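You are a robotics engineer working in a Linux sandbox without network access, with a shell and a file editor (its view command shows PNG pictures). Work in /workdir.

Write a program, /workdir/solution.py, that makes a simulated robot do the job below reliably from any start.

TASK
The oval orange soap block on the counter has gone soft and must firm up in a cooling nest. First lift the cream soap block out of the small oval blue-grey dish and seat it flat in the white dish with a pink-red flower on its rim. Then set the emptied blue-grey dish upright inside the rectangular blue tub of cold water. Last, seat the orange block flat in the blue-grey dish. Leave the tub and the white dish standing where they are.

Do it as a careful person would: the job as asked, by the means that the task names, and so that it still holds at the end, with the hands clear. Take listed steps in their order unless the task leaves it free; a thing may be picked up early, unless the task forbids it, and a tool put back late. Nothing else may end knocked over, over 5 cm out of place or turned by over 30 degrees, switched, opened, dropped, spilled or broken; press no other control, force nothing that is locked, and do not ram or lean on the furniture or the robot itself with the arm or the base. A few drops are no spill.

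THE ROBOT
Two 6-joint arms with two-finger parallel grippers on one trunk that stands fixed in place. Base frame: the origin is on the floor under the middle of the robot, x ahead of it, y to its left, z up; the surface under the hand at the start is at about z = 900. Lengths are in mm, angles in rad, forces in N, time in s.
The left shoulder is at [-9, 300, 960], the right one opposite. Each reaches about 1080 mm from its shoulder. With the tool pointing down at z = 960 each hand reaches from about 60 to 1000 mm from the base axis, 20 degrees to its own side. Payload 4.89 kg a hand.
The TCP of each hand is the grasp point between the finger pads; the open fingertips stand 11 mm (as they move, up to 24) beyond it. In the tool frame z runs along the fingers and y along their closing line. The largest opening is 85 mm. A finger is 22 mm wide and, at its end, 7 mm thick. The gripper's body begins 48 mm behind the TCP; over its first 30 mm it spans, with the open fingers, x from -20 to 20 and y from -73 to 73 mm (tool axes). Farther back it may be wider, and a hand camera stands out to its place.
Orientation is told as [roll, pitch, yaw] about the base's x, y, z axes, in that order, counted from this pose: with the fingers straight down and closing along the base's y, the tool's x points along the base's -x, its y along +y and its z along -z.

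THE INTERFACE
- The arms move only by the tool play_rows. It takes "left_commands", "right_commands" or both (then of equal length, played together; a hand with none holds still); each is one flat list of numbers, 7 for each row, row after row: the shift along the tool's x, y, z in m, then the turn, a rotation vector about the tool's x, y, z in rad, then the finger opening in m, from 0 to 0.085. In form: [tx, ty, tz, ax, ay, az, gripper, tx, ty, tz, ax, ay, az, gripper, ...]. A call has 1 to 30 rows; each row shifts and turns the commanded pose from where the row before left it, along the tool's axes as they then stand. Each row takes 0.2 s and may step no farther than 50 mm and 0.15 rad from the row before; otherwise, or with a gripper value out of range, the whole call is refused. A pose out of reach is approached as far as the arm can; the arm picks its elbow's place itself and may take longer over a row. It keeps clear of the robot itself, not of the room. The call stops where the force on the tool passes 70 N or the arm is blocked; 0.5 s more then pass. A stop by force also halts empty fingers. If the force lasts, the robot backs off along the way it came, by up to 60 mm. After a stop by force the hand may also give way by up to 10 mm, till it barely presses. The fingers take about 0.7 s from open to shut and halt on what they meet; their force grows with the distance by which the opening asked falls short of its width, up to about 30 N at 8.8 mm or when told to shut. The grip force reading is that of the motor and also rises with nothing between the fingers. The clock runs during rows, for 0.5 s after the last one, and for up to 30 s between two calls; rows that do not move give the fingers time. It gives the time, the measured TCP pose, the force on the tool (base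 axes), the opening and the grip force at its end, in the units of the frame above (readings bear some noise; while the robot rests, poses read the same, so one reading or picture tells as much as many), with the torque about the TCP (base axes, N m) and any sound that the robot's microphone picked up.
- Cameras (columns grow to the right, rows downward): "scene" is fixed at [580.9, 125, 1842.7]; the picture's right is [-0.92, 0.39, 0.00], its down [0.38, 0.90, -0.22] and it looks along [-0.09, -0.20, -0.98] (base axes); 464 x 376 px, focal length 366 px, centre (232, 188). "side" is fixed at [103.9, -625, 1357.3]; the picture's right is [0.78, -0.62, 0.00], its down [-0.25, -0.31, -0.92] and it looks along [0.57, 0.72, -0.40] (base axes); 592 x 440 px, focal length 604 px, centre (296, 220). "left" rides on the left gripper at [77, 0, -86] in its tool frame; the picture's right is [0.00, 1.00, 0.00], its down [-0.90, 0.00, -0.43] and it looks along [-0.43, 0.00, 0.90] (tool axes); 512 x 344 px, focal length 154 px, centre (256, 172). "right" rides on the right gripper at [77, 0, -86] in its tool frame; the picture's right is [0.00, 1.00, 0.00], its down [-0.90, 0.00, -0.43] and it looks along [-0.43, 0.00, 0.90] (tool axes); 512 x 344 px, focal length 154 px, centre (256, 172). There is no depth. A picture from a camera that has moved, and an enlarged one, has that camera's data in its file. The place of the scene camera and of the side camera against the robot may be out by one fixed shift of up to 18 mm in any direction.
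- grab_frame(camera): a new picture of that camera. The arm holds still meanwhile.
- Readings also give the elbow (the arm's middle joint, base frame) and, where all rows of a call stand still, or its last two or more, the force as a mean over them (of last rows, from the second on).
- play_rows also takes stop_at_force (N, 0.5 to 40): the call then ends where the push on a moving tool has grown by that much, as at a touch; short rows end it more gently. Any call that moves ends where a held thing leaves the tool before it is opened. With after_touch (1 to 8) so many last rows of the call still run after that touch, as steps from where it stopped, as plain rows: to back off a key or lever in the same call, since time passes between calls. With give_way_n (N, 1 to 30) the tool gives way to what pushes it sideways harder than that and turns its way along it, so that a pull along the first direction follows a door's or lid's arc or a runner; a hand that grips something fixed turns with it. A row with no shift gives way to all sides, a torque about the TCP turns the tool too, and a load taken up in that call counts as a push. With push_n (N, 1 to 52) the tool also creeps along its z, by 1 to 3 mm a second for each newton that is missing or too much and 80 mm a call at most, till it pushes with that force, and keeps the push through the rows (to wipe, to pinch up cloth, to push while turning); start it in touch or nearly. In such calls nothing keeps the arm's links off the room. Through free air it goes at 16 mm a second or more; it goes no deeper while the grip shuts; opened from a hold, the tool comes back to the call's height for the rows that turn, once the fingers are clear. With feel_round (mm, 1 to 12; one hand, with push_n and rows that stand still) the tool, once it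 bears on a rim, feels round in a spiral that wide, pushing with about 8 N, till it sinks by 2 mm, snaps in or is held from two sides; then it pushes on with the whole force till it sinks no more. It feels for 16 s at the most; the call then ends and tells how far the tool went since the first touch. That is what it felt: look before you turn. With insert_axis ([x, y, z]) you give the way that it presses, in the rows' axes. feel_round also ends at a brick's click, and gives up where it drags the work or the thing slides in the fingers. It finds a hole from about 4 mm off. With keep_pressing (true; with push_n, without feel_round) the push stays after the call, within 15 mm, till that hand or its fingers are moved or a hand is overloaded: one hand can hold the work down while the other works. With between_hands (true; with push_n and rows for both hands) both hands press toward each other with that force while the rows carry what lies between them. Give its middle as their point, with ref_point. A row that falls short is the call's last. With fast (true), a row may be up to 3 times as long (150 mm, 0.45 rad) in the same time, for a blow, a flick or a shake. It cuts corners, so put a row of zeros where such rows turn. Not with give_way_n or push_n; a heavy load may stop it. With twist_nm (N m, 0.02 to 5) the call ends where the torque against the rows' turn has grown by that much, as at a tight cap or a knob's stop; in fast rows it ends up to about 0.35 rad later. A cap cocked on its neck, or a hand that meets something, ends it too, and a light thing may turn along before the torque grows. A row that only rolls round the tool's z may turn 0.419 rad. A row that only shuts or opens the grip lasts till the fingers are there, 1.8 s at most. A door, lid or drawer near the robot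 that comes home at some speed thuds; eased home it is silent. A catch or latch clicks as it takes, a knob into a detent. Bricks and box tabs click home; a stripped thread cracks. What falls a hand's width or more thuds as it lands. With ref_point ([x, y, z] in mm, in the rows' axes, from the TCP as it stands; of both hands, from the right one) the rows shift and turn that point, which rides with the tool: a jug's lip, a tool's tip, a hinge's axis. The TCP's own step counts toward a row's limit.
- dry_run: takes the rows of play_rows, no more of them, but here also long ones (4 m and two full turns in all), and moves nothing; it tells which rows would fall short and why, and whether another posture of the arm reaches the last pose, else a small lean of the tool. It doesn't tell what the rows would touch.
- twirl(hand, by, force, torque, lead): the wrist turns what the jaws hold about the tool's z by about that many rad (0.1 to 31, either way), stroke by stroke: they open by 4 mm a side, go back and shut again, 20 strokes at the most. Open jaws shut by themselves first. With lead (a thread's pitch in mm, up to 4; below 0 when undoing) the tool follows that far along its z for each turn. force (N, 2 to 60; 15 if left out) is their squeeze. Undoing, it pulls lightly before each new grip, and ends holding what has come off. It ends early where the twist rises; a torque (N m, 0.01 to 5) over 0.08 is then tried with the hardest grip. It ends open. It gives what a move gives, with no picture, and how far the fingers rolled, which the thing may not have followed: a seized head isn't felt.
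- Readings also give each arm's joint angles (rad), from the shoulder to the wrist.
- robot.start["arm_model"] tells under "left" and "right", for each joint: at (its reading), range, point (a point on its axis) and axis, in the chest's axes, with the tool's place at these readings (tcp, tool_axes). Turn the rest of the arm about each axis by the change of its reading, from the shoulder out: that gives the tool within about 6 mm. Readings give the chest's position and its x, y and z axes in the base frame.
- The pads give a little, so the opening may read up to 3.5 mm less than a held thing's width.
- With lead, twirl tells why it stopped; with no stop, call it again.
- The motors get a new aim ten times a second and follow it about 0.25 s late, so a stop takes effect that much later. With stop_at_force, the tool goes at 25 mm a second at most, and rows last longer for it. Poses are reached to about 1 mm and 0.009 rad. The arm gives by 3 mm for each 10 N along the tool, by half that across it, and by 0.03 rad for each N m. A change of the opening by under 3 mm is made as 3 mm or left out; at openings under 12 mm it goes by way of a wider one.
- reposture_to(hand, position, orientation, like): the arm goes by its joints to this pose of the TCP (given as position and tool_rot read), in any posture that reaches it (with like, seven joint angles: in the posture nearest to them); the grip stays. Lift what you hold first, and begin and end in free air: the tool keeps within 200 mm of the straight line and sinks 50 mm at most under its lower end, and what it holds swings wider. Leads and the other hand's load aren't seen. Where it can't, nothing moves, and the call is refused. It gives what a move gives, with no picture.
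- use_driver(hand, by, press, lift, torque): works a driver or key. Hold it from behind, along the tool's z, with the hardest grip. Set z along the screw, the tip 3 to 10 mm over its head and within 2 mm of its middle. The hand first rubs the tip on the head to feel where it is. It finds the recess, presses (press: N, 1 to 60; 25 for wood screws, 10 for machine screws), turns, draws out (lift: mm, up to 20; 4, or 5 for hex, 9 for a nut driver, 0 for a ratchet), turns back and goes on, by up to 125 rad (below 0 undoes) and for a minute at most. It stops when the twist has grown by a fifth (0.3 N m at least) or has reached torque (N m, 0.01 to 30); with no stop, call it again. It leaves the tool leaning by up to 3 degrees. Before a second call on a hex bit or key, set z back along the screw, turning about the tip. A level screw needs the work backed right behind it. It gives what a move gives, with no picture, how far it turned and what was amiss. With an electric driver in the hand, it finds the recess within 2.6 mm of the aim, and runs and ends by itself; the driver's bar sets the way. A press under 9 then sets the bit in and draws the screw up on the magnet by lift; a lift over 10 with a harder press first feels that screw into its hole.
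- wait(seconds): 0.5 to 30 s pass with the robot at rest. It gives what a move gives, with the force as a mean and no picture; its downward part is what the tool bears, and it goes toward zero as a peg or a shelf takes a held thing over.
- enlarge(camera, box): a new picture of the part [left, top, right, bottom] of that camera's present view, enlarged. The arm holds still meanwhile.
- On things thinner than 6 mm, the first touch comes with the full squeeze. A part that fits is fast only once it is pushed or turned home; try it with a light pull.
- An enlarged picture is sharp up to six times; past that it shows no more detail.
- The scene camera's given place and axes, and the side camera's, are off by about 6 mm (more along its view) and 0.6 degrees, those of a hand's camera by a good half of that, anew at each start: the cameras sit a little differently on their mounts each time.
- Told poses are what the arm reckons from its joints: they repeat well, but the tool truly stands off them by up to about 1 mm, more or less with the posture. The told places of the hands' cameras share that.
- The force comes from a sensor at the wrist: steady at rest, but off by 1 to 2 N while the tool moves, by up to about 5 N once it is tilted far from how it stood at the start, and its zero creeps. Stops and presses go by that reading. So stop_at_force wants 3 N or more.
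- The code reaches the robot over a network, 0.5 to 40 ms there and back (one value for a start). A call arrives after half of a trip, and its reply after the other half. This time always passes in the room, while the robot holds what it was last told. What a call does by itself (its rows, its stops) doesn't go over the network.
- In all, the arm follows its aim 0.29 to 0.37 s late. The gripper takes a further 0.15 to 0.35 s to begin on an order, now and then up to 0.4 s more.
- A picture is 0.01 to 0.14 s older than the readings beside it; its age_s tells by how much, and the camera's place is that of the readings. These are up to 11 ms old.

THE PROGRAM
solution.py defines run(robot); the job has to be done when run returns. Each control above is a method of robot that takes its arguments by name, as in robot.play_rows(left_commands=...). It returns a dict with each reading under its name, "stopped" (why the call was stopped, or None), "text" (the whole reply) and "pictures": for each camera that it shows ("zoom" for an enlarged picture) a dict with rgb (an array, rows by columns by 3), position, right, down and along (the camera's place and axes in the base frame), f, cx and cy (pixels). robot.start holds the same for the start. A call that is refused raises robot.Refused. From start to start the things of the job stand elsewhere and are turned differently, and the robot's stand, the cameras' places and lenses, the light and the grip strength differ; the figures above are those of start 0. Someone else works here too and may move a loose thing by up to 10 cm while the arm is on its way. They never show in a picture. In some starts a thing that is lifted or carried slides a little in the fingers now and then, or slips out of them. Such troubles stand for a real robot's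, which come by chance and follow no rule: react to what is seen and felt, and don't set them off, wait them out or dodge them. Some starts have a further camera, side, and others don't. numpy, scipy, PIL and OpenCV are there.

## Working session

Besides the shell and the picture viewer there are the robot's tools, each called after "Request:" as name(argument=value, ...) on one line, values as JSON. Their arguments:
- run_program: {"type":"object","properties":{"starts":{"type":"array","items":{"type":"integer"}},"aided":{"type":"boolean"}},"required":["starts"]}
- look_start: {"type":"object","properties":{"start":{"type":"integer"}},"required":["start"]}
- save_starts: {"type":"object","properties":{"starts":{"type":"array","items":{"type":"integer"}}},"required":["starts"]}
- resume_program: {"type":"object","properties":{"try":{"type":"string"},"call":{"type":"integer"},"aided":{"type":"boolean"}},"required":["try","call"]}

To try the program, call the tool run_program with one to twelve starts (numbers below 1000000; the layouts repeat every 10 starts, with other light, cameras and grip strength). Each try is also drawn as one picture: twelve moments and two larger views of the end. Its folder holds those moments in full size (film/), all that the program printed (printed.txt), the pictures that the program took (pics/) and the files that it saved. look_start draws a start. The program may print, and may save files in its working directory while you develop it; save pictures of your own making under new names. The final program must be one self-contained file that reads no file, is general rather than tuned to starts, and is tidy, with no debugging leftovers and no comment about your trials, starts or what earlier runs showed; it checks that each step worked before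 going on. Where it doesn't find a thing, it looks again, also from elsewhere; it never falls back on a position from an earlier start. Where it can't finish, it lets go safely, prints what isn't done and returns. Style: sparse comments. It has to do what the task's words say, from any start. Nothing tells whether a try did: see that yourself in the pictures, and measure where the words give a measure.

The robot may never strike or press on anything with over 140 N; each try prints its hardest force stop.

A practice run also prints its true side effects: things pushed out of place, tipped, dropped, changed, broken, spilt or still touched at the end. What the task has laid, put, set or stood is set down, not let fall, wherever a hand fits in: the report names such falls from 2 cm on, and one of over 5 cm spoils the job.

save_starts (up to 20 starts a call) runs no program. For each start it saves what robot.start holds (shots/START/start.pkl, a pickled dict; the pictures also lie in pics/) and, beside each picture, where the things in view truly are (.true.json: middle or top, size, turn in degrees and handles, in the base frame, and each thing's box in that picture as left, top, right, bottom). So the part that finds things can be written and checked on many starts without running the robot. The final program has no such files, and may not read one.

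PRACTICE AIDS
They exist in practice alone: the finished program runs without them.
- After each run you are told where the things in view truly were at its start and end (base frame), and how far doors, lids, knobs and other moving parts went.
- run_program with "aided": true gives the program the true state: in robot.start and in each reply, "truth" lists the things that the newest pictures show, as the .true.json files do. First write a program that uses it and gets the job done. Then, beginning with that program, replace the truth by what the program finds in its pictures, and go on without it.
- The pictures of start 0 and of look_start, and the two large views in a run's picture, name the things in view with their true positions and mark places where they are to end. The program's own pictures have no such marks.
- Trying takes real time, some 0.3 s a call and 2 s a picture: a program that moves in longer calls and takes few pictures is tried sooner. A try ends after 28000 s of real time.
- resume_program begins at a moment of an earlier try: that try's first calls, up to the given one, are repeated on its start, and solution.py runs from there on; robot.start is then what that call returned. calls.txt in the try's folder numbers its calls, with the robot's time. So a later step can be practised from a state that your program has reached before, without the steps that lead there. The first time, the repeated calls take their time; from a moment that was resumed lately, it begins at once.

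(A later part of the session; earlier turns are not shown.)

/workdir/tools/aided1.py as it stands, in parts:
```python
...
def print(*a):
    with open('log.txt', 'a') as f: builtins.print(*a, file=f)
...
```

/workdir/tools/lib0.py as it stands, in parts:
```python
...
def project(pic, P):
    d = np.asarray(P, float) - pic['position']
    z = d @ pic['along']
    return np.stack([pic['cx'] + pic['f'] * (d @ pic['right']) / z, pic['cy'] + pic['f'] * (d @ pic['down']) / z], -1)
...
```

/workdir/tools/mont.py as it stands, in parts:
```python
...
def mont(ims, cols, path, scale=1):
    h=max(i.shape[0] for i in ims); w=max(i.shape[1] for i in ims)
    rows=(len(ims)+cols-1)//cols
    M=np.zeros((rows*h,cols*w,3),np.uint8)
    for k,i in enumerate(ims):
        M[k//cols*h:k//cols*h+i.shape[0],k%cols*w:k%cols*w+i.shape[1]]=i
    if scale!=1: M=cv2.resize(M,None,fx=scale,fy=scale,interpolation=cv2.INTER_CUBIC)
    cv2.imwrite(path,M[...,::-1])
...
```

Request:
run_program(starts=[4,5,6,7,8,9], aided=true)

```text
start 4: the program ran to its end; ended at 130 s after 109 calls; force stops 0; side effects: none; picture: runs/006_start4/film.png
truly, at the start (base frame, mm): milk soap bar middle [530.0, 20.0, 929.0], turned 178.0 degrees; flower dish top [638.0, 293.0, 906.0], turned 113.0 degrees; soap dish middle [530.0, 20.0, 914.0], turned 90.0 degrees; tablet tub top [490.0, -126.0, 904.0], turned -91.0 degrees; honey soap bar middle [430.0, -347.0, 915.0], turned -10.0 degrees; grey dish top [530.0, 20.0, 916.0], turned 90.0 degrees; laundry tablet tub middle [490.0, -126.0, 925.0], turned -91.0 degrees; heated roller middle [752.0, -329.0, 973.0], turned -90.0 degrees; make-up sponge middle [519.0, 320.0, 914.0]; straightener top arm middle [723.0, -90.0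, 945.0], turned to 9.0 degrees (shut 0.0, open 9.0); make-up mirror head middle [819.0, 210.0, 1150.0], turned to 0.0 degrees (shut -35.0, open 35.0); heated roller middle [752.0, -383.0, 973.0], turned -90.0 degrees; roller heater lid middle [778.0, -410.0, 1007.0], turned to -0.0 degrees (shut 0.0, open 100.0); clothes peg jaw middle [467.0, -448.0, 905.0], turned to -0.0 degrees (shut 0.0, open 11.0); clothes peg middle [472.0, -452.0, 905.0], turned -130.0 degrees; heated roller middle [629.0, -460.0, 929.0], turned -90.0 degrees
truly, at the end (base frame, mm): milk soap bar middle [638.0, 293.0, 919.0], turned -157.0 degrees; flower dish top [638.0, 293.0, 906.0], turned 113.0 degrees; soap dish middle [490.0, -116.0, 918.0], turned 179.0 degrees; tablet tub top [490.0, -126.0, 904.0], turned -91.0 degrees; honey soap bar middle [490.0, -116.0, 935.0], turned 90.0 degrees; grey dish top [490.0, -116.0, 920.0], turned 179.0 degrees; make-up sponge middle [519.0, 320.0, 914.0]; clothes peg jaw middle [467.0, -448.0, 905.0], turned to -0.0 degrees (shut 0.0, open 11.0); clothes peg middle [472.0, -452.0, 905.0], turned -130.0 degrees; mask spatula middle [498.0, 520.0, 902.0], turned -85.0 degrees; face powder compact lid middle [599.0, 440.0, 915.0], turned to -0.0 degrees (shut 0.0, open 150.0); face powder compact middle [599.0, 440.0, 905.0], turned -78.0 degrees; heated roller middle [629.0, -460.0, 929.0], turned -90.0 degrees; clothes peg jaw middle [496.0, -551.0, 905.0], turned to -0.0 degrees (shut 0.0, open 11.0); clothes peg middle [502.0, -549.0, 905.0], turned -70.0 degrees; mixing cup middle [519.0, 590.0, 935.0], turned -90.0 degrees
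truly, parts that move: straightener top arm turns from 0 (shut) to 9 (open) degrees: 9 at the start, 9 to 9 on the way, 9 at the end; make-up mirror head turns from -35 (shut) to 35 (open) degrees: 0 at the start, 0 to 0 on the way, 0 at the end; roller heater lid turns from 0 (shut) to 100 (open) degrees: -0 at the start, -0 to -0 on the way, -0 at the end; clothes peg jaw turns from 0 (shut) to 11 (open) degrees: -0 at the start, -0 to -0 on the way, -0 at the end; face powder compact lid turns from 0 (shut) to 150 (open) degrees: -0 at the start, -0 to -0 on the way, -0 at the end; make-up mirror switch turns from -7 (shut) to 7 (open) degrees: -7 at the start, -7 to -7 on the way, -7 at the end; clothes peg jaw turns from 0 (shut) to 11 (open) degrees: -0 at the start, -0 to -0 on the way, -0 at the end; clothes peg jaw turns from 0 (shut) to 11 (open) degrees: -0 at the start, -0 to -0 on the way, -0 at the end

start 5: the program ran to its end; ended at 128 s after 102 calls; force stops 0; side effects: none; picture: runs/006_start5/film.png
truly, at the start (base frame, mm): milk soap bar middle [480.0, 20.0, 929.0], turned 178.0 degrees; flower dish top [563.0, 210.0, 906.0], turned -61.0 degrees; soap dish middle [480.0, 20.0, 914.0], turned 90.0 degrees; tablet tub top [438.0, -140.0, 904.0], turned -87.0 degrees; honey soap bar middle [505.0, -403.0, 915.0], turned -105.0 degrees; grey dish top [480.0, 20.0, 916.0], turned 90.0 degrees; make-up mirror head middle [769.0, 210.0, 1150.0], turned to 0.0 degrees (shut -35.0, open 35.0); heated roller middle [702.0, -329.0, 973.0], turned -90.0 degrees; laundry tablet tub middle [438.0, -140.0, 925.0], turned -87.0 degrees; flowered soap dish middle [563.0, 210.0, 912.0], turned -61.0 degrees; heated roller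 middle [702.0, -383.0, 973.0], turned -90.0 degrees; roller heater lid middle [728.0, -410.0, 1007.0], turned to -0.0 degrees (shut 0.0, open 100.0); straightener top arm middle [673.0, -90.0, 945.0], turned to 9.0 degrees (shut 0.0, open 9.0); heated roller middle [756.0, -329.0, 973.0], turned -90.0 degrees; make-up sponge middle [469.0, 320.0, 914.0]; heated roller middle [702.0, -437.0, 973.0], turned -90.0 degrees
truly, at the end (base frame, mm): milk soap bar middle [564.0, 211.0, 919.0], turned -152.0 degrees; flower dish top [563.0, 210.0, 906.0], turned -61.0 degrees; soap dish middle [439.0, -150.0, 918.0], turned 3.0 degrees; tablet tub top [438.0, -140.0, 904.0], turned -87.0 degrees; honey soap bar middle [439.0, -150.0, 935.0], turned 93.0 degrees; grey dish top [439.0, -150.0, 920.0], turned 3.0 degrees; make-up sponge middle [469.0, 320.0, 914.0]; clothes peg jaw middle [417.0, -448.0, 905.0], turned to -0.0 degrees (shut 0.0, open 11.0); clothes peg middle [422.0, -452.0, 905.0], turned -130.0 degrees; face powder compact lid middle [549.0, 440.0, 915.0], turned to -0.0 degrees (shut 0.0, open 150.0); heated roller middle [579.0, -460.0, 929.0], turned -90.0 degrees; face powder compact middle [549.0, 440.0, 905.0], turned -78.0 degrees; mask spatula middle [448.0, 520.0, 902.0], turned -85.0 degrees; clothes peg middle [452.0, -549.0, 905.0], turned -70.0 degrees; clothes peg jaw middle [446.0, -551.0, 905.0], turned to -0.0 degrees (shut 0.0, open 11.0); mixing cup middle [469.0, 590.0, 935.0], turned -90.0 degrees
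truly, parts that move: make-up mirror head turns from -35 (shut) to 35 (open) degrees: 0 at the start, 0 to 0 on the way, 0 at the end; roller heater lid turns from 0 (shut) to 100 (open) degrees: -0 at the start, -0 to -0 on the way, -0 at the end; straightener top arm turns from 0 (shut) to 9 (open) degrees: 9 at the start, 9 to 9 on the way, 9 at the end; make-up mirror switch turns from -7 (shut) to 7 (open) degrees: -7 at the start, -7 to -7 on the way, -7 at the end; face powder compact lid turns from 0 (shut) to 150 (open) degrees: -0 at the start, -0 to -0 on the way, -0 at the end; clothes peg jaw turns from 0 (shut) to 11 (open) degrees: -0 at the start, -0 to -0 on the way, -0 at the end; clothes peg jaw turns from 0 (shut) to 11 (open) degrees: -0 at the start, -0 to -0 on the way, -0 at the end; clothes peg jaw turns from 0 (shut) to 11 (open) degrees: -0 at the start, -0 to -0 on the way, -0 at the end

start 6: the program ran to its end; ended at 134 s after 116 calls; force stops 0; side effects: none; picture: runs/006_start6/film.png
truly, at the start (base frame, mm): milk soap bar middle [530.0, 70.0, 929.0], turned 178.0 degrees; flower dish top [614.0, 217.0, 906.0], turned 39.0 degrees; soap dish middle [530.0, 70.0, 914.0], turned 90.0 degrees; tablet tub top [477.0, -114.0, 904.0], turned 119.0 degrees; honey soap bar middle [638.0, -308.0, 915.0], turned 170.0 degrees; grey dish top [530.0, 70.0, 916.0], turned 90.0 degrees; flowered soap dish middle [614.0, 217.0, 912.0], turned 39.0 degrees; make-up sponge middle [519.0, 370.0, 914.0]; make-up mirror head middle [819.0, 260.0, 1150.0], turned to 0.0 degrees (shut -35.0, open 35.0); make-up mirror switch middle [773.0, 260.0, 925.0], turned to -7.0 degrees (shut -7.0, open 7.0); clothes peg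 jaw middle [467.0, -398.0, 905.0], turned to -0.0 degrees (shut 0.0, open 11.0); clothes peg middle [472.0, -402.0, 905.0], turned -130.0 degrees; laundry tablet tub middle [477.0, -114.0, 925.0], turned 119.0 degrees; heated roller middle [629.0, -410.0, 929.0], turned -90.0 degrees; heated roller middle [752.0, -279.0, 973.0], turned -90.0 degrees; make-up mirror middle [819.0, 260.0, 1025.0], turned -90.0 degrees
truly, at the end (base frame, mm): milk soap bar middle [614.0, 217.0, 919.0], turned 129.0 degrees; flower dish top [614.0, 217.0, 906.0], turned 39.0 degrees; soap dish middle [482.0, -123.0, 918.0], turned 29.0 degrees; tablet tub top [477.0, -114.0, 904.0], turned 119.0 degrees; honey soap bar middle [482.0, -122.0, 935.0], turned 119.0 degrees; grey dish top [482.0, -123.0, 920.0], turned 29.0 degrees; clothes peg jaw middle [467.0, -398.0, 905.0], turned to -0.0 degrees (shut 0.0, open 11.0); clothes peg middle [472.0, -402.0, 905.0], turned -130.0 degrees; make-up sponge middle [519.0, 370.0, 914.0]; clothes peg jaw middle [496.0, -501.0, 905.0], turned to -0.0 degrees (shut 0.0, open 11.0); clothes peg middle [502.0, -499.0, 905.0], turned -70.0 degrees; heated roller middle [629.0, -410.0, 929.0], turned -90.0 degrees; face powder compact lid middle [599.0, 490.0, 915.0], turned to -0.0 degrees (shut 0.0, open 150.0); mask spatula middle [498.0, 570.0, 902.0], turned -85.0 degrees; face powder compact middle [599.0, 490.0, 905.0], turned -78.0 degrees; flowered soap dish middle [614.0, 217.0, 912.0], turned 39.0 degrees
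truly, parts that move: make-up mirror head turns from -35 (shut) to 35 (open) degrees: 0 at the start, 0 to 0 on the way, 0 at the end; make-up mirror switch turns from -7 (shut) to 7 (open) degrees: -7 at the start, -7 to -7 on the way, -7 at the end; clothes peg jaw turns from 0 (shut) to 11 (open) degrees: -0 at the start, -0 to -0 on the way, -0 at the end; roller heater lid turns from 0 (shut) to 100 (open) degrees: -0 at the start, -0 to -0 on the way, -0 at the end; clothes peg jaw turns from 0 (shut) to 11 (open) degrees: -0 at the start, -0 to -0 on the way, -0 at the end; clothes peg jaw turns from 0 (shut) to 11 (open) degrees: -0 at the start, -0 to -0 on the way, -0 at the end; straightener top arm turns from 0 (shut) to 9 (open) degrees: 9 at the start, 9 to 9 on the way, 9 at the end; face powder compact lid turns from 0 (shut) to 150 (open) degrees: -0 at the start, -0 to -0 on the way, -0 at the end

start 7: the program ran to its end; ended at 130 s after 116 calls; force stops 0; side effects: none; picture: runs/006_start7/film.png
truly, at the start (base frame, mm): milk soap bar middle [580.0, 70.0, 929.0], turned 178.0 degrees; flower dish top [625.0, 211.0, 906.0], turned 47.0 degrees; soap dish middle [580.0, 70.0, 914.0], turned 90.0 degrees; tablet tub top [500.0, -79.0, 904.0], turned 99.0 degrees; honey soap bar middle [593.0, -218.0, 915.0], turned -45.0 degrees; grey dish top [580.0, 70.0, 916.0], turned 90.0 degrees; heated roller middle [802.0, -279.0, 973.0], turned -90.0 degrees; heated roller middle [679.0, -410.0, 929.0], turned -90.0 degrees; heated roller middle [802.0, -333.0, 973.0], turned -90.0 degrees; make-up sponge middle [569.0, 370.0, 914.0]; roller heater lid middle [828.0, -360.0, 1007.0], turned to -0.0 degrees (shut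 0.0, open 100.0); heated roller middle [802.0, -387.0, 973.0], turned -90.0 degrees; make-up mirror head middle [869.0, 260.0, 1150.0], turned to 0.0 degrees (shut -35.0, open 35.0); clothes peg middle [522.0, -402.0, 905.0], turned -130.0 degrees; clothes peg jaw middle [517.0, -397.0, 905.0], turned to -0.0 degrees (shut 0.0, open 11.0); flowered soap dish middle [625.0, 211.0, 912.0], turned 47.0 degrees
truly, at the end (base frame, mm): milk soap bar middle [625.0, 212.0, 919.0], turned 137.0 degrees; flower dish top [625.0, 211.0, 906.0], turned 47.0 degrees; soap dish middle [501.0, -89.0, 918.0], turned 9.0 degrees; tablet tub top [500.0, -79.0, 904.0], turned 99.0 degrees; honey soap bar middle [501.0, -89.0, 935.0], turned -82.0 degrees; grey dish top [501.0, -89.0, 920.0], turned 9.0 degrees; clothes peg jaw middle [517.0, -397.0, 905.0], turned to -0.0 degrees (shut 0.0, open 11.0); clothes peg middle [522.0, -402.0, 905.0], turned -130.0 degrees; make-up sponge middle [569.0, 370.0, 914.0]; clothes peg jaw middle [546.0, -501.0, 905.0], turned to -0.0 degrees (shut 0.0, open 11.0); clothes peg middle [552.0, -499.0, 905.0], turned -70.0 degrees; mask spatula middle [548.0, 570.0, 902.0], turned -85.0 degrees; heated roller middle [679.0, -410.0, 929.0], turned -90.0 degrees; face powder compact lid middle [648.0, 490.0, 915.0], turned to -0.0 degrees (shut 0.0, open 150.0); face powder compact middle [649.0, 490.0, 905.0], turned -78.0 degrees; flowered soap dish middle [625.0, 211.0, 912.0], turned 47.0 degrees
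truly, parts that move: roller heater lid turns from 0 (shut) to 100 (open) degrees: -0 at the start, -0 to -0 on the way, -0 at the end; make-up mirror head turns from -35 (shut) to 35 (open) degrees: 0 at the start, 0 to 0 on the way, 0 at the end; clothes peg jaw turns from 0 (shut) to 11 (open) degrees: -0 at the start, -0 to -0 on the way, -0 at the end; clothes peg jaw turns from 0 (shut) to 11 (open) degrees: -0 at the start, -0 to -0 on the way, -0 at the end; clothes peg jaw turns from 0 (shut) to 11 (open) degrees: -0 at the start, -0 to -0 on the way, -0 at the end; face powder compact lid turns from 0 (shut) to 150 (open) degrees: -0 at the start, -0 to -0 on the way, -0 at the end; make-up mirror switch turns from -7 (shut) to 7 (open) degrees: -7 at the start, -7 to -7 on the way, -7 at the end; straightener top arm turns from 0 (shut) to 9 (open) degrees: 9 at the start, 9 to 9 on the way, 9 at the end

start 8: the program ran to its end; ended at 125 s after 109 calls; force stops 0; side effects: none; picture: runs/006_start8/film.png
truly, at the start (base frame, mm): milk soap bar middle [480.0, 120.0, 929.0], turned 178.0 degrees; flower dish top [438.0, 316.0, 906.0], turned -82.0 degrees; soap dish middle [480.0, 120.0, 914.0], turned 90.0 degrees; tablet tub top [441.0, -32.0, 904.0], turned -56.0 degrees; honey soap bar middle [548.0, -221.0, 915.0], turned 12.0 degrees; grey dish top [480.0, 120.0, 916.0], turned 90.0 degrees; make-up mirror head middle [769.0, 310.0, 1150.0], turned to 0.0 degrees (shut -35.0, open 35.0); heated roller middle [702.0, -229.0, 973.0], turned -90.0 degrees; heated roller middle [702.0, -283.0, 973.0], turned -90.0 degrees; roller heater lid middle [728.0, -310.0, 1007.0], turned to -0.0 degrees (shut 0.0, open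 100.0); flowered soap dish middle [438.0, 316.0, 912.0], turned -82.0 degrees; heated roller middle [756.0, -229.0, 973.0], turned -90.0 degrees; heated roller middle [702.0, -337.0, 973.0], turned -90.0 degrees; heated roller middle [579.0, -360.0, 929.0], turned -90.0 degrees; laundry tablet tub middle [441.0, -32.0, 925.0], turned -56.0 degrees; make-up sponge middle [469.0, 420.0, 914.0]
truly, at the end (base frame, mm): milk soap bar middle [437.0, 316.0, 919.0], turned -172.0 degrees; flower dish top [438.0, 316.0, 906.0], turned -82.0 degrees; soap dish middle [446.0, -40.0, 918.0], turned 34.0 degrees; tablet tub top [441.0, -32.0, 904.0], turned -56.0 degrees; honey soap bar middle [446.0, -40.0, 935.0], turned -56.0 degrees; grey dish top [446.0, -40.0, 920.0], turned 34.0 degrees; make-up sponge middle [469.0, 420.0, 914.0]; clothes peg middle [422.0, -352.0, 905.0], turned -130.0 degrees; clothes peg jaw middle [417.0, -348.0, 905.0], turned to -0.0 degrees (shut 0.0, open 11.0); flowered soap dish middle [438.0, 316.0, 912.0], turned -82.0 degrees; clothes peg middle [452.0, -449.0, 905.0], turned -70.0 degrees; clothes peg jaw middle [446.0, -451.0, 905.0], turned to -0.0 degrees (shut 0.0, open 11.0); heated roller middle [579.0, -360.0, 929.0], turned -90.0 degrees; face powder compact lid middle [549.0, 540.0, 915.0], turned to -0.0 degrees (shut 0.0, open 150.0); heated roller middle [702.0, -391.0, 973.0], turned -90.0 degrees; face powder compact middle [549.0, 540.0, 905.0], turned -78.0 degrees
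truly, parts that move: make-up mirror head turns from -35 (shut) to 35 (open) degrees: 0 at the start, 0 to 0 on the way, 0 at the end; roller heater lid turns from 0 (shut) to 100 (open) degrees: -0 at the start, -0 to -0 on the way, -0 at the end; clothes peg jaw turns from 0 (shut) to 11 (open) degrees: -0 at the start, -0 to -0 on the way, -0 at the end; clothes peg jaw turns from 0 (shut) to 11 (open) degrees: -0 at the start, -0 to -0 on the way, -0 at the end; clothes peg jaw turns from 0 (shut) to 11 (open) degrees: -0 at the start, -0 to -0 on the way, -0 at the end; face powder compact lid turns from 0 (shut) to 150 (open) degrees: -0 at the start, -0 to -0 on the way, -0 at the end; make-up mirror switch turns from -7 (shut) to 7 (open) degrees: -7 at the start, -7 to -7 on the way, -7 at the end; straightener top arm turns from 0 (shut) to 9 (open) degrees: 9 at the start, 9 to 9 on the way, 9 at the end

start 9: the program ran to its end; ended at 123 s after 102 calls; force stops 0; side effects: none; picture: runs/006_start9/film.png
truly, at the start (base frame, mm): milk soap bar middle [580.0, 70.0, 929.0], turned 178.0 degrees; flower dish top [682.0, 236.0, 906.0], turned 43.0 degrees; soap dish middle [580.0, 70.0, 914.0], turned 90.0 degrees; tablet tub top [526.0, -106.0, 904.0], turned 34.0 degrees; honey soap bar middle [670.0, -330.0, 915.0], turned -11.0 degrees; grey dish top [580.0, 70.0, 916.0], turned 90.0 degrees; laundry tablet tub middle [526.0, -106.0, 925.0], turned 34.0 degrees; flowered soap dish middle [682.0, 236.0, 912.0], turned 43.0 degrees; make-up sponge middle [569.0, 370.0, 914.0]; clothes peg jaw middle [517.0, -398.0, 905.0], turned to -0.0 degrees (shut 0.0, open 11.0); clothes peg middle [522.0, -402.0, 905.0], turned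 -130.0 degrees; heated roller middle [802.0, -279.0, 973.0], turned -90.0 degrees; make-up mirror head middle [869.0, 260.0, 1150.0], turned to 0.0 degrees (shut -35.0, open 35.0); heated roller middle [679.0, -410.0, 929.0], turned -90.0 degrees; straightener top arm middle [773.0, -40.0, 945.0], turned to 9.0 degrees (shut 0.0, open 9.0); heated roller middle [802.0, -333.0, 973.0], turned -90.0 degrees
truly, at the end (base frame, mm): milk soap bar middle [682.0, 238.0, 919.0], turned 133.0 degrees; flower dish top [682.0, 236.0, 906.0], turned 43.0 degrees; soap dish middle [535.0, -99.0, 918.0], turned 124.0 degrees; tablet tub top [526.0, -106.0, 904.0], turned 34.0 degrees; honey soap bar middle [534.0, -99.0, 935.0], turned 34.0 degrees; grey dish top [535.0, -99.0, 920.0], turned 124.0 degrees; clothes peg jaw middle [517.0, -398.0, 905.0], turned to -0.0 degrees (shut 0.0, open 11.0); clothes peg middle [522.0, -402.0, 905.0], turned -130.0 degrees; make-up sponge middle [569.0, 370.0, 914.0]; clothes peg jaw middle [546.0, -501.0, 905.0], turned to -0.0 degrees (shut 0.0, open 11.0); clothes peg middle [552.0, -499.0, 905.0], turned -70.0 degrees; mask spatula middle [548.0, 570.0, 902.0], turned -85.0 degrees; heated roller middle [679.0, -410.0, 929.0], turned -90.0 degrees; face powder compact lid middle [649.0, 490.0, 915.0], turned to -0.0 degrees (shut 0.0, open 150.0); face powder compact middle [649.0, 490.0, 905.0], turned -78.0 degrees; mixing cup middle [569.0, 640.0, 935.0], turned -90.0 degrees
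truly, parts that move: clothes peg jaw turns from 0 (shut) to 11 (open) degrees: -0 at the start, -0 to -0 on the way, -0 at the end; make-up mirror head turns from -35 (shut) to 35 (open) degrees: 0 at the start, 0 to 0 on the way, 0 at the end; straightener top arm turns from 0 (shut) to 9 (open) degrees: 9 at the start, 9 to 9 on the way, 9 at the end; clothes peg jaw turns from 0 (shut) to 11 (open) degrees: -0 at the start, -0 to -0 on the way, -0 at the end; clothes peg jaw turns from 0 (shut) to 11 (open) degrees: -0 at the start, -0 to -0 on the way, -0 at the end; face powder compact lid turns from 0 (shut) to 150 (open) degrees: -0 at the start, -0 to -0 on the way, -0 at the end; make-up mirror switch turns from -7 (shut) to 7 (open) degrees: -7 at the start, -7 to -7 on the way, -7 at the end; hair straightener switch turns from -7 (shut) to 7 (open) degrees: -7 at the start, -7 to -7 on the way, -7 at the end
```

```bash
cd /workdir; grep -i -E "moved|left the" runs/006_start*/log.txt | cut -c1-170; cat > tools/rec.py <<'E'
import pickle, glob, numpy as np
def load(pattern='runs/00[56]_start*/rec.pkl'):
    out=[]
    for f in sorted(glob.glob('/workdir/'+pattern)):
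        for i,d in enumerate(pickle.load(open(f,'rb'))):
            d['run']=f.split('/')[-2]; d['i']=i; out.append(d)
    return out
E
python3 - <<'E'
import sys; sys.path.insert(0,'tools')
from rec import *; from mont import mont; import cv2
R=load()
ims=[]
for tag,th in (('survey',None),('flip','white'),('target','white'),('done','white'),('over','tub'),('done','tub'),('over','dish'),('done','dish')):
    S=[d for d in R if d['tag']==tag and d['thing']==th]
    for d in S[1::max(1,len(S)//4)][:4]:
        im=cv2.resize(d['pic']['rgb'],(384,258),interpolation=cv2.INTER_AREA); cv2.putText(im,d['run'][4:]+' '+tag,(3,14),0,0.45,(255,0,0),1); ims.append(im)
mont(ims[:16],4,'out/a.png'); mont(ims[16:],4,'out/b.png')
E
```

```text
runs/006_start4/log.txt:moved hover orange 103.6 [429.9, -347.0, 973.3] gap 47.9 Fz -0.6 | [[486.0, -340.0, 915.0], -11.0, 0, [900.0, 930.0], 103.6]
runs/006_start6/log.txt:STOP stopped in row 6 (right hand): the held thing left the tool; the commanded pose is now the measured one
runs/006_start7/log.txt:STOP stopped in row 5 (right hand): the held thing left the tool; the commanded pose is now the measured one
runs/006_start8/log.txt:moved hover dish 69.6 [413.3, 119.8, 975.0] gap 20.4 Fz 0.6 | [[515.0, 144.0, 914.0], 90.0, 0, [900.0, 929.0], 69.6]
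```

View /workdir/out/a.png

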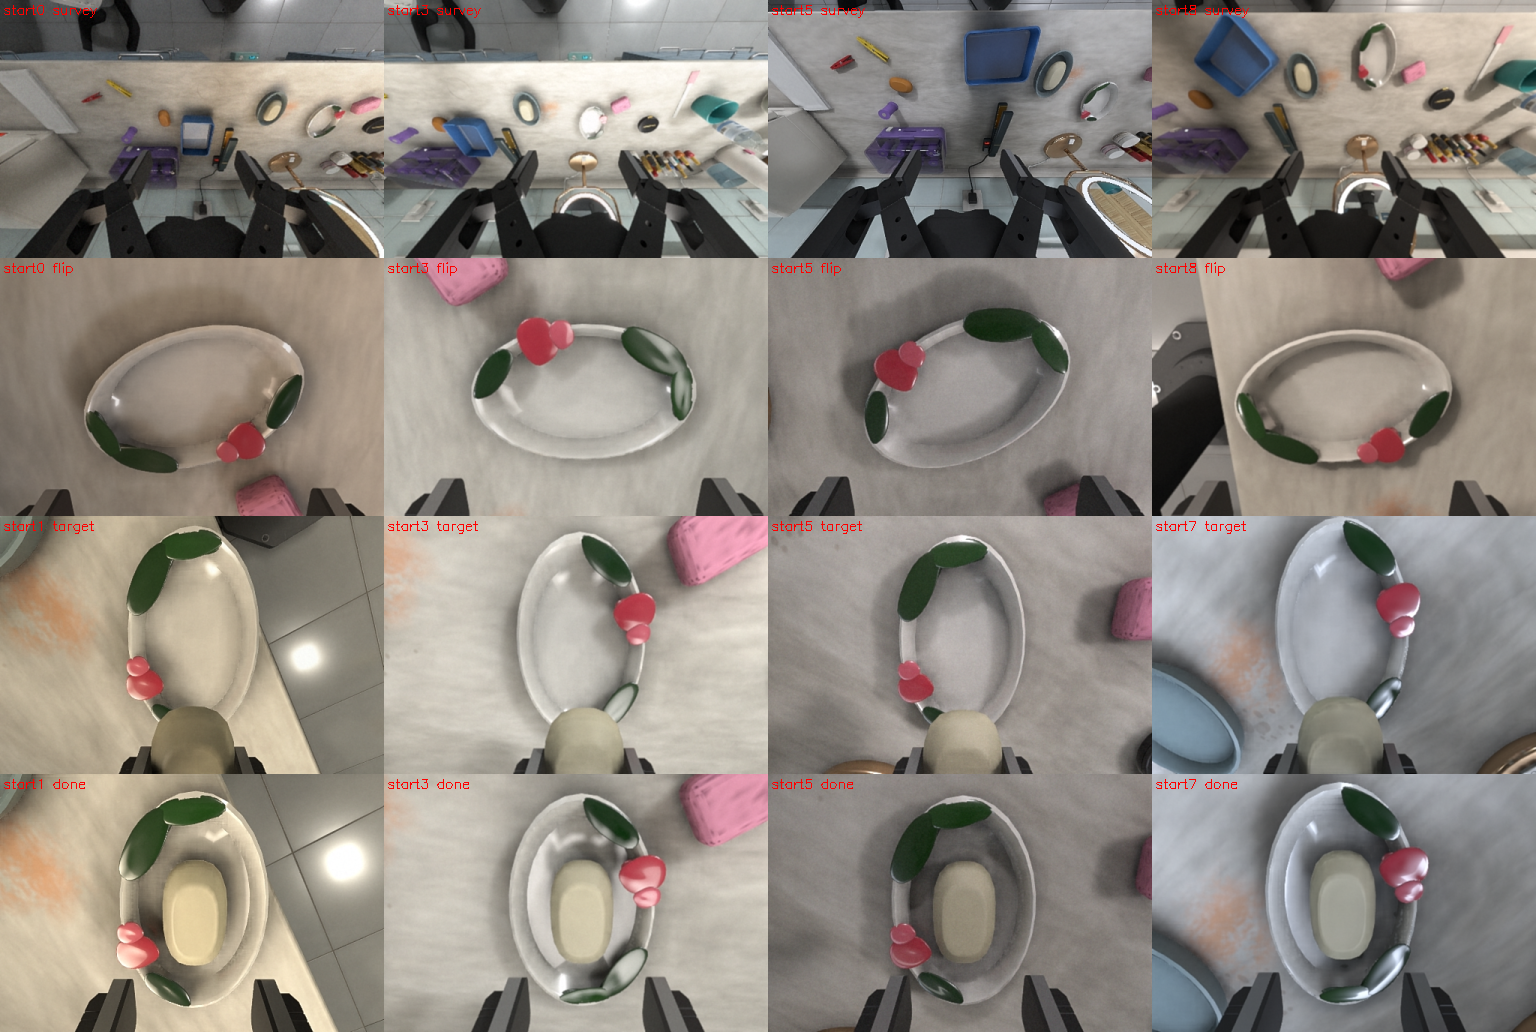

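View /workdir/out/b.png

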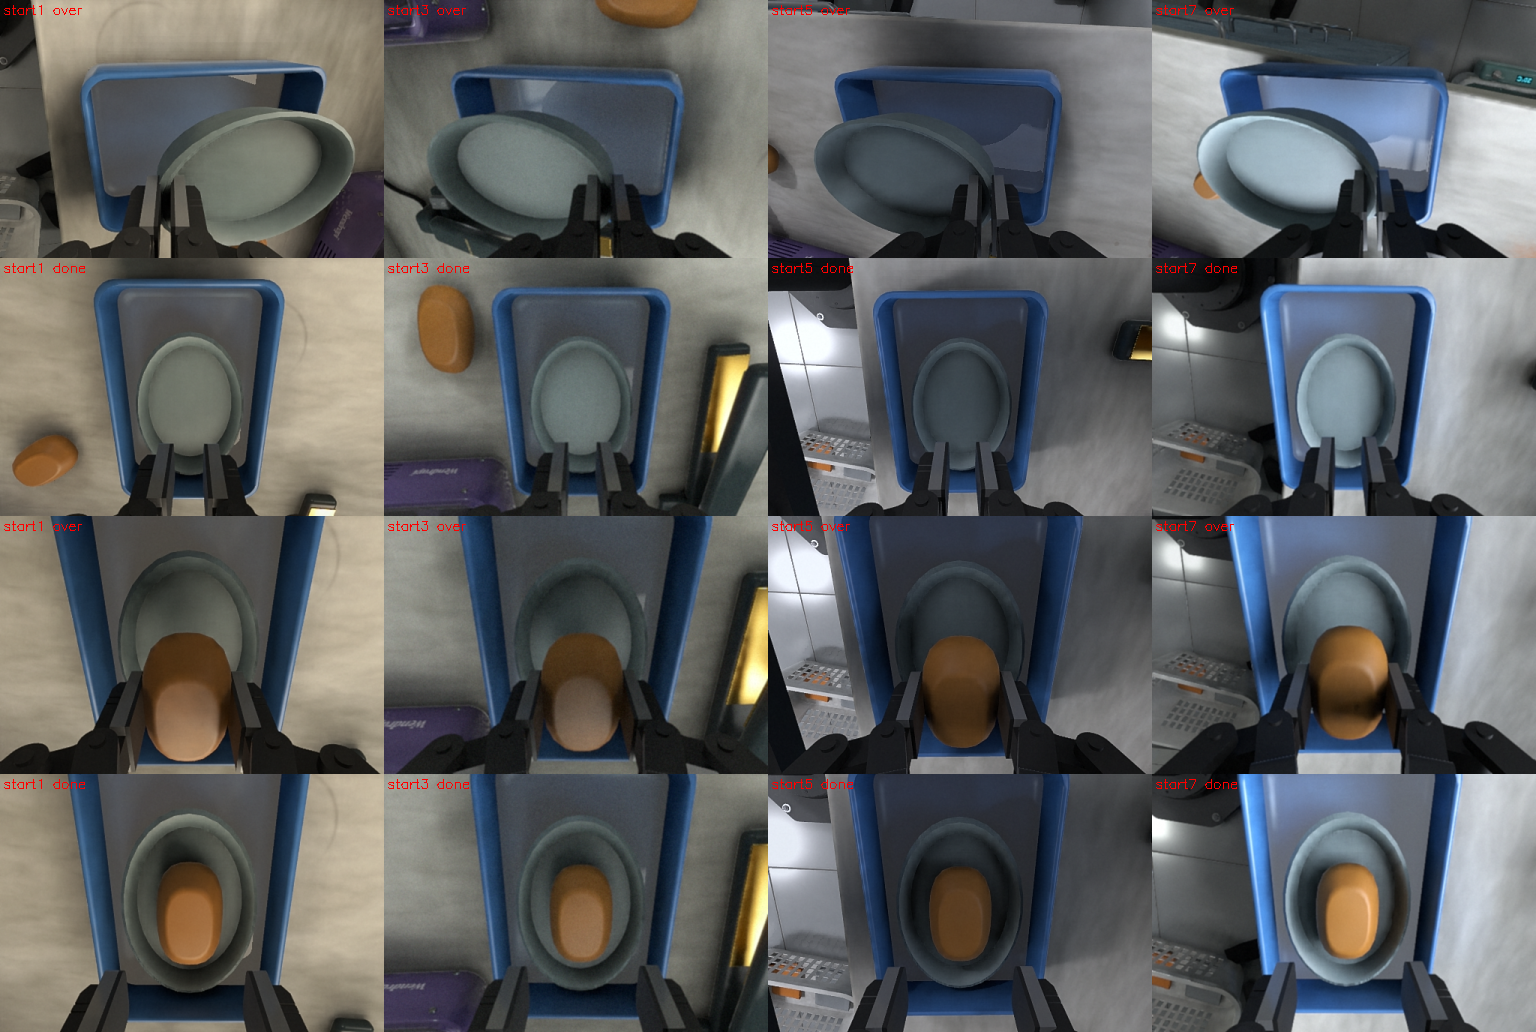

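```bash
cd /workdir; cat > tools/avg.py <<'E'
import sys; sys.path.insert(0,'tools')
from rec import *; from mont import mont; import cv2
from lib0 import project
R=load()
print([d['truth'].get('flowered soap dish') for d in R if 'flowered soap dish' in d['truth']][0])
N = dict(cream='milk soap bar', orange='honey soap bar', dish='soap dish', tub='tablet tub', white='flower dish')
OFF = dict(cream=0, orange=0, dish=np.pi / 2, tub=0, white=np.pi / 2)
def rect(d,n,z,half=90,s=3):
    t=d['truth'][N[n]]; c=t.get('centre',t.get('top')); a=np.radians(t['yaw'])+OFF[n]
    g=(np.arange(2*half*s)-half*s+.5)/s; X,Y=np.meshgrid(g,g)
    P=np.stack([c[0]+X*np.cos(a)-Y*np.sin(a),c[1]+X*np.sin(a)+Y*np.cos(a),0*X+z],-1)
    uv=(project(d['pic'],P)-0.5).astype(np.float32)
    return cv2.remap(d['pic']['rgb'],uv[...,0],uv[...,1],cv2.INTER_LINEAR)
def aligned(ims):
    ref=ims[0]; out=[]; sh=[]
    f=lambda i: cv2.GaussianBlur(np.abs(cv2.Laplacian(cv2.GaussianBlur(i.astype(np.float32),(0,0),1.5),-1)).sum(2),(0,0),1)
    for i in ims:
        m=cv2.matchTemplate(f(i),f(ref)[30:-30,30:-30],cv2.TM_CCOEFF_NORMED); _,_,_,l=cv2.minMaxLoc(m); sh.append(np.array(l)-30.)
    sh=np.array(sh); sh-=sh.mean(0)
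    return [cv2.warpAffine(i,np.float32([[1,0,-s[0]],[0,1,-s[1]]]),i.shape[:2]) for i,s in zip(ims,sh)], sh/3
out=[]
for n,z in (('white',924),('dish',929),('tub',950)):
    ims=[rect(d,n,z) for d in R if d['tag']=='flip' and d['thing']==n]
    ims,sh=aligned(ims); print(n,sh.std(0))
    m=np.mean(ims,0); m=np.clip(m*1.3,0,255).astype(np.uint8)
    for k in range(-8,9):
        p=270+k*30
        for q in range(-8,9): cv2.circle(m,(p,270+q*30),1,(255,255,0) if k and q else (255,0,0),-1)
    out.append(m)
mont(out,3,'out/a.png')
E
python3 tools/avg.py
```

```text
{'name': 'flowered soap dish', 'centre': [631.0, 224.0, 912.0], 'size': [92.0, 136.0, 23.0], 'yaw': 108.0, 'tilt': 0, 'foot_top_z': [900.0, 923.0], 'at': 2.9}
white [2.49198716 2.49644191]
dish [3.30672715 4.28680145]
tub [3.36088613 2.5653135 ]
```

View /workdir/out/a.png

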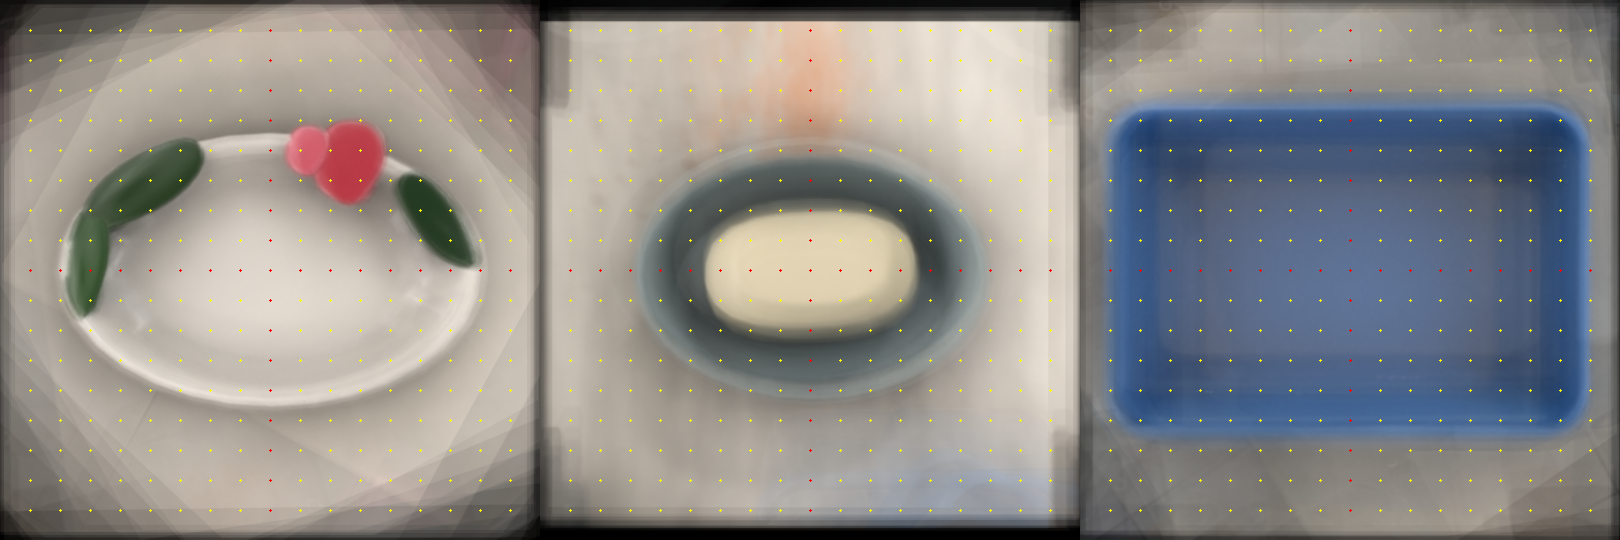

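```bash
cd /workdir; cat > tools/col.py <<'E'
import sys; sys.path.insert(0,'tools')
from rec import *; from mont import mont; import cv2
from lib0 import project
R=load()
N = dict(cream='milk soap bar', orange='honey soap bar', dish='soap dish', tub='tablet tub', white='flower dish')
OFF = dict(cream=0, orange=0, dish=np.pi / 2, tub=0, white=np.pi / 2)
def feats(rgb):
    g=np.log(cv2.GaussianBlur(rgb.astype(np.float32),(0,0),0.8)+12)
    F=np.stack([g.mean(2),g[...,0]-g[...,1],g[...,2]-g[...,1]],-1)
    ok=(np.abs(F[...,1]-0.04)<0.14)&(np.abs(F[...,2]+0.06)<0.2)
    S=F[ok]; S=S[S[:,0]>=np.percentile(S[:,0],50)]
    ref=np.median(S,0)
    return F-ref,ref
ring=lambda a,b,z,c=(0,0): np.array([[c[0]+a*np.cos(t),c[1]+b*np.sin(t),z] for t in np.linspace(0,6.28,24)])
regs=dict(cream=('cream',ring(22,11,22)),orange=('orange',ring(20,10,25)),dishwall=('dish',ring(51,36,25)),dishfloor=('dish',ring(42,27,16)),
 tubwall=('tub',np.array([[x,y,46] for x in np.linspace(-60,60,8) for y in (-51,51)])),water=('tub',ring(60,35,15)),leaf=('white',np.r_[ring(6,3,23,(-42,-28)),ring(3,3,23,(55,-16))]),flower=('white',ring(6,6,25,(26,-36))),whitefloor=('white',ring(42,24,6)),counter=('white',ring(95,70,0)))
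out={k:[] for k in regs}; refs=[]
for d in R:
    if d['tag'] not in('flip','close','hover','done','target','survey','over'): continue
    F,ref=feats(d['pic']['rgb']); refs.append(ref)
    for k,(n,P) in regs.items():
        t=d['truth'].get(N[n])
        if not t or t['at']!=d['t']: continue
        if k=='water' and d['tag']!='flip': continue
        c=t.get('centre',t.get('top')); a=np.radians(t['yaw'])+OFF[n]; z=t['foot_top_z'][0] if 'foot_top_z' in t else 900
        W=np.c_[c[0]+P[:,0]*np.cos(a)-P[:,1]*np.sin(a),c[1]+P[:,0]*np.sin(a)+P[:,1]*np.cos(a),P[:,2]+z]
        uv=project(d['pic'],W).astype(int); h,w=F.shape[:2]
        if (uv<0).any() or (uv[:,0]>=w).any() or (uv[:,1]>=h*0.85).any(): continue
        out[k].append(np.median(F[uv[:,1],uv[:,0]],0))
print('ref',np.percentile(refs,[0,5,50,95,100],axis=0).T.round(2).tolist())
for k,v in out.items():
    print(k,len(v),np.percentile(v,[2,10,50,90,98],axis=0).T.round(2).astype(float).round(2).tolist())
E
python3 tools/col.py | sed 's/0000000[0-9]*//g;s/9999999[0-9]*/9/g' | python3 -c "
import sys,re
for l in sys.stdin: print(re.sub(r'-?\d+\.\d+',lambda m:'%.2f'%float(m.group()),l),end='')"
```

```text
ref [[3.56, 4.57, 5.07, 5.30, 5.40], [-0.03, -0.02, 0.03, 0.11, 0.18], [-0.16, -0.14, -0.04, 0.03, 0.09]]
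cream 77 [[-0.26, -0.10, 0.00, 0.17, 0.32], [0.01, 0.01, 0.02, 0.02, 0.04], [-0.11, -0.10, -0.09, -0.08, -0.06]]
orange 59 [[-0.84, -0.65, -0.45, -0.20, 0.19], [0.21, 0.29, 0.33, 0.36, 0.40], [-0.56, -0.52, -0.45, -0.31, -0.20]]
dishwall 130 [[-0.98, -0.80, -0.60, -0.34, -0.22], [-0.14, -0.13, -0.12, -0.09, 0.00], [-0.02, 0.02, 0.05, 0.06, 0.07]]
dishfloor 140 [[-0.98, -0.83, -0.52, -0.19, -0.13], [-0.13, -0.12, -0.10, -0.05, 0.01], [-0.02, 0.00, 0.04, 0.06, 0.07]]
tubwall 89 [[-1.10, -0.98, -0.66, -0.26, 0.00], [-0.50, -0.49, -0.40, -0.13, -0.08], [0.08, 0.18, 0.40, 0.44, 0.46]]
water 20 [[-0.65, -0.61, -0.39, -0.15, -0.07], [-0.17, -0.17, -0.16, -0.13, 0.03], [-0.01, 0.21, 0.26, 0.27, 0.28]]
leaf 68 [[-1.35, -1.30, -1.00, -0.37, -0.05], [-0.39, -0.33, -0.20, -0.03, -0.02], [-0.36, -0.33, -0.19, -0.04, -0.01]]
flower 69 [[-1.15, -0.77, -0.60, -0.15, 0.13], [-0.02, 0.20, 0.78, 0.97, 1.01], [0.01, 0.03, 0.15, 0.22, 0.24]]
whitefloor 68 [[-0.42, -0.32, -0.09, 0.11, 0.25], [-0.01, -0.01, -0.00, 0.01, 0.02], [-0.05, -0.03, 0.01, 0.02, 0.02]]
counter 27 [[-0.19, -0.15, -0.06, 0.14, 0.22], [-0.00, 0.00, 0.00, 0.02, 0.02], [-0.03, -0.02, -0.01, -0.00, 0.00]]
```

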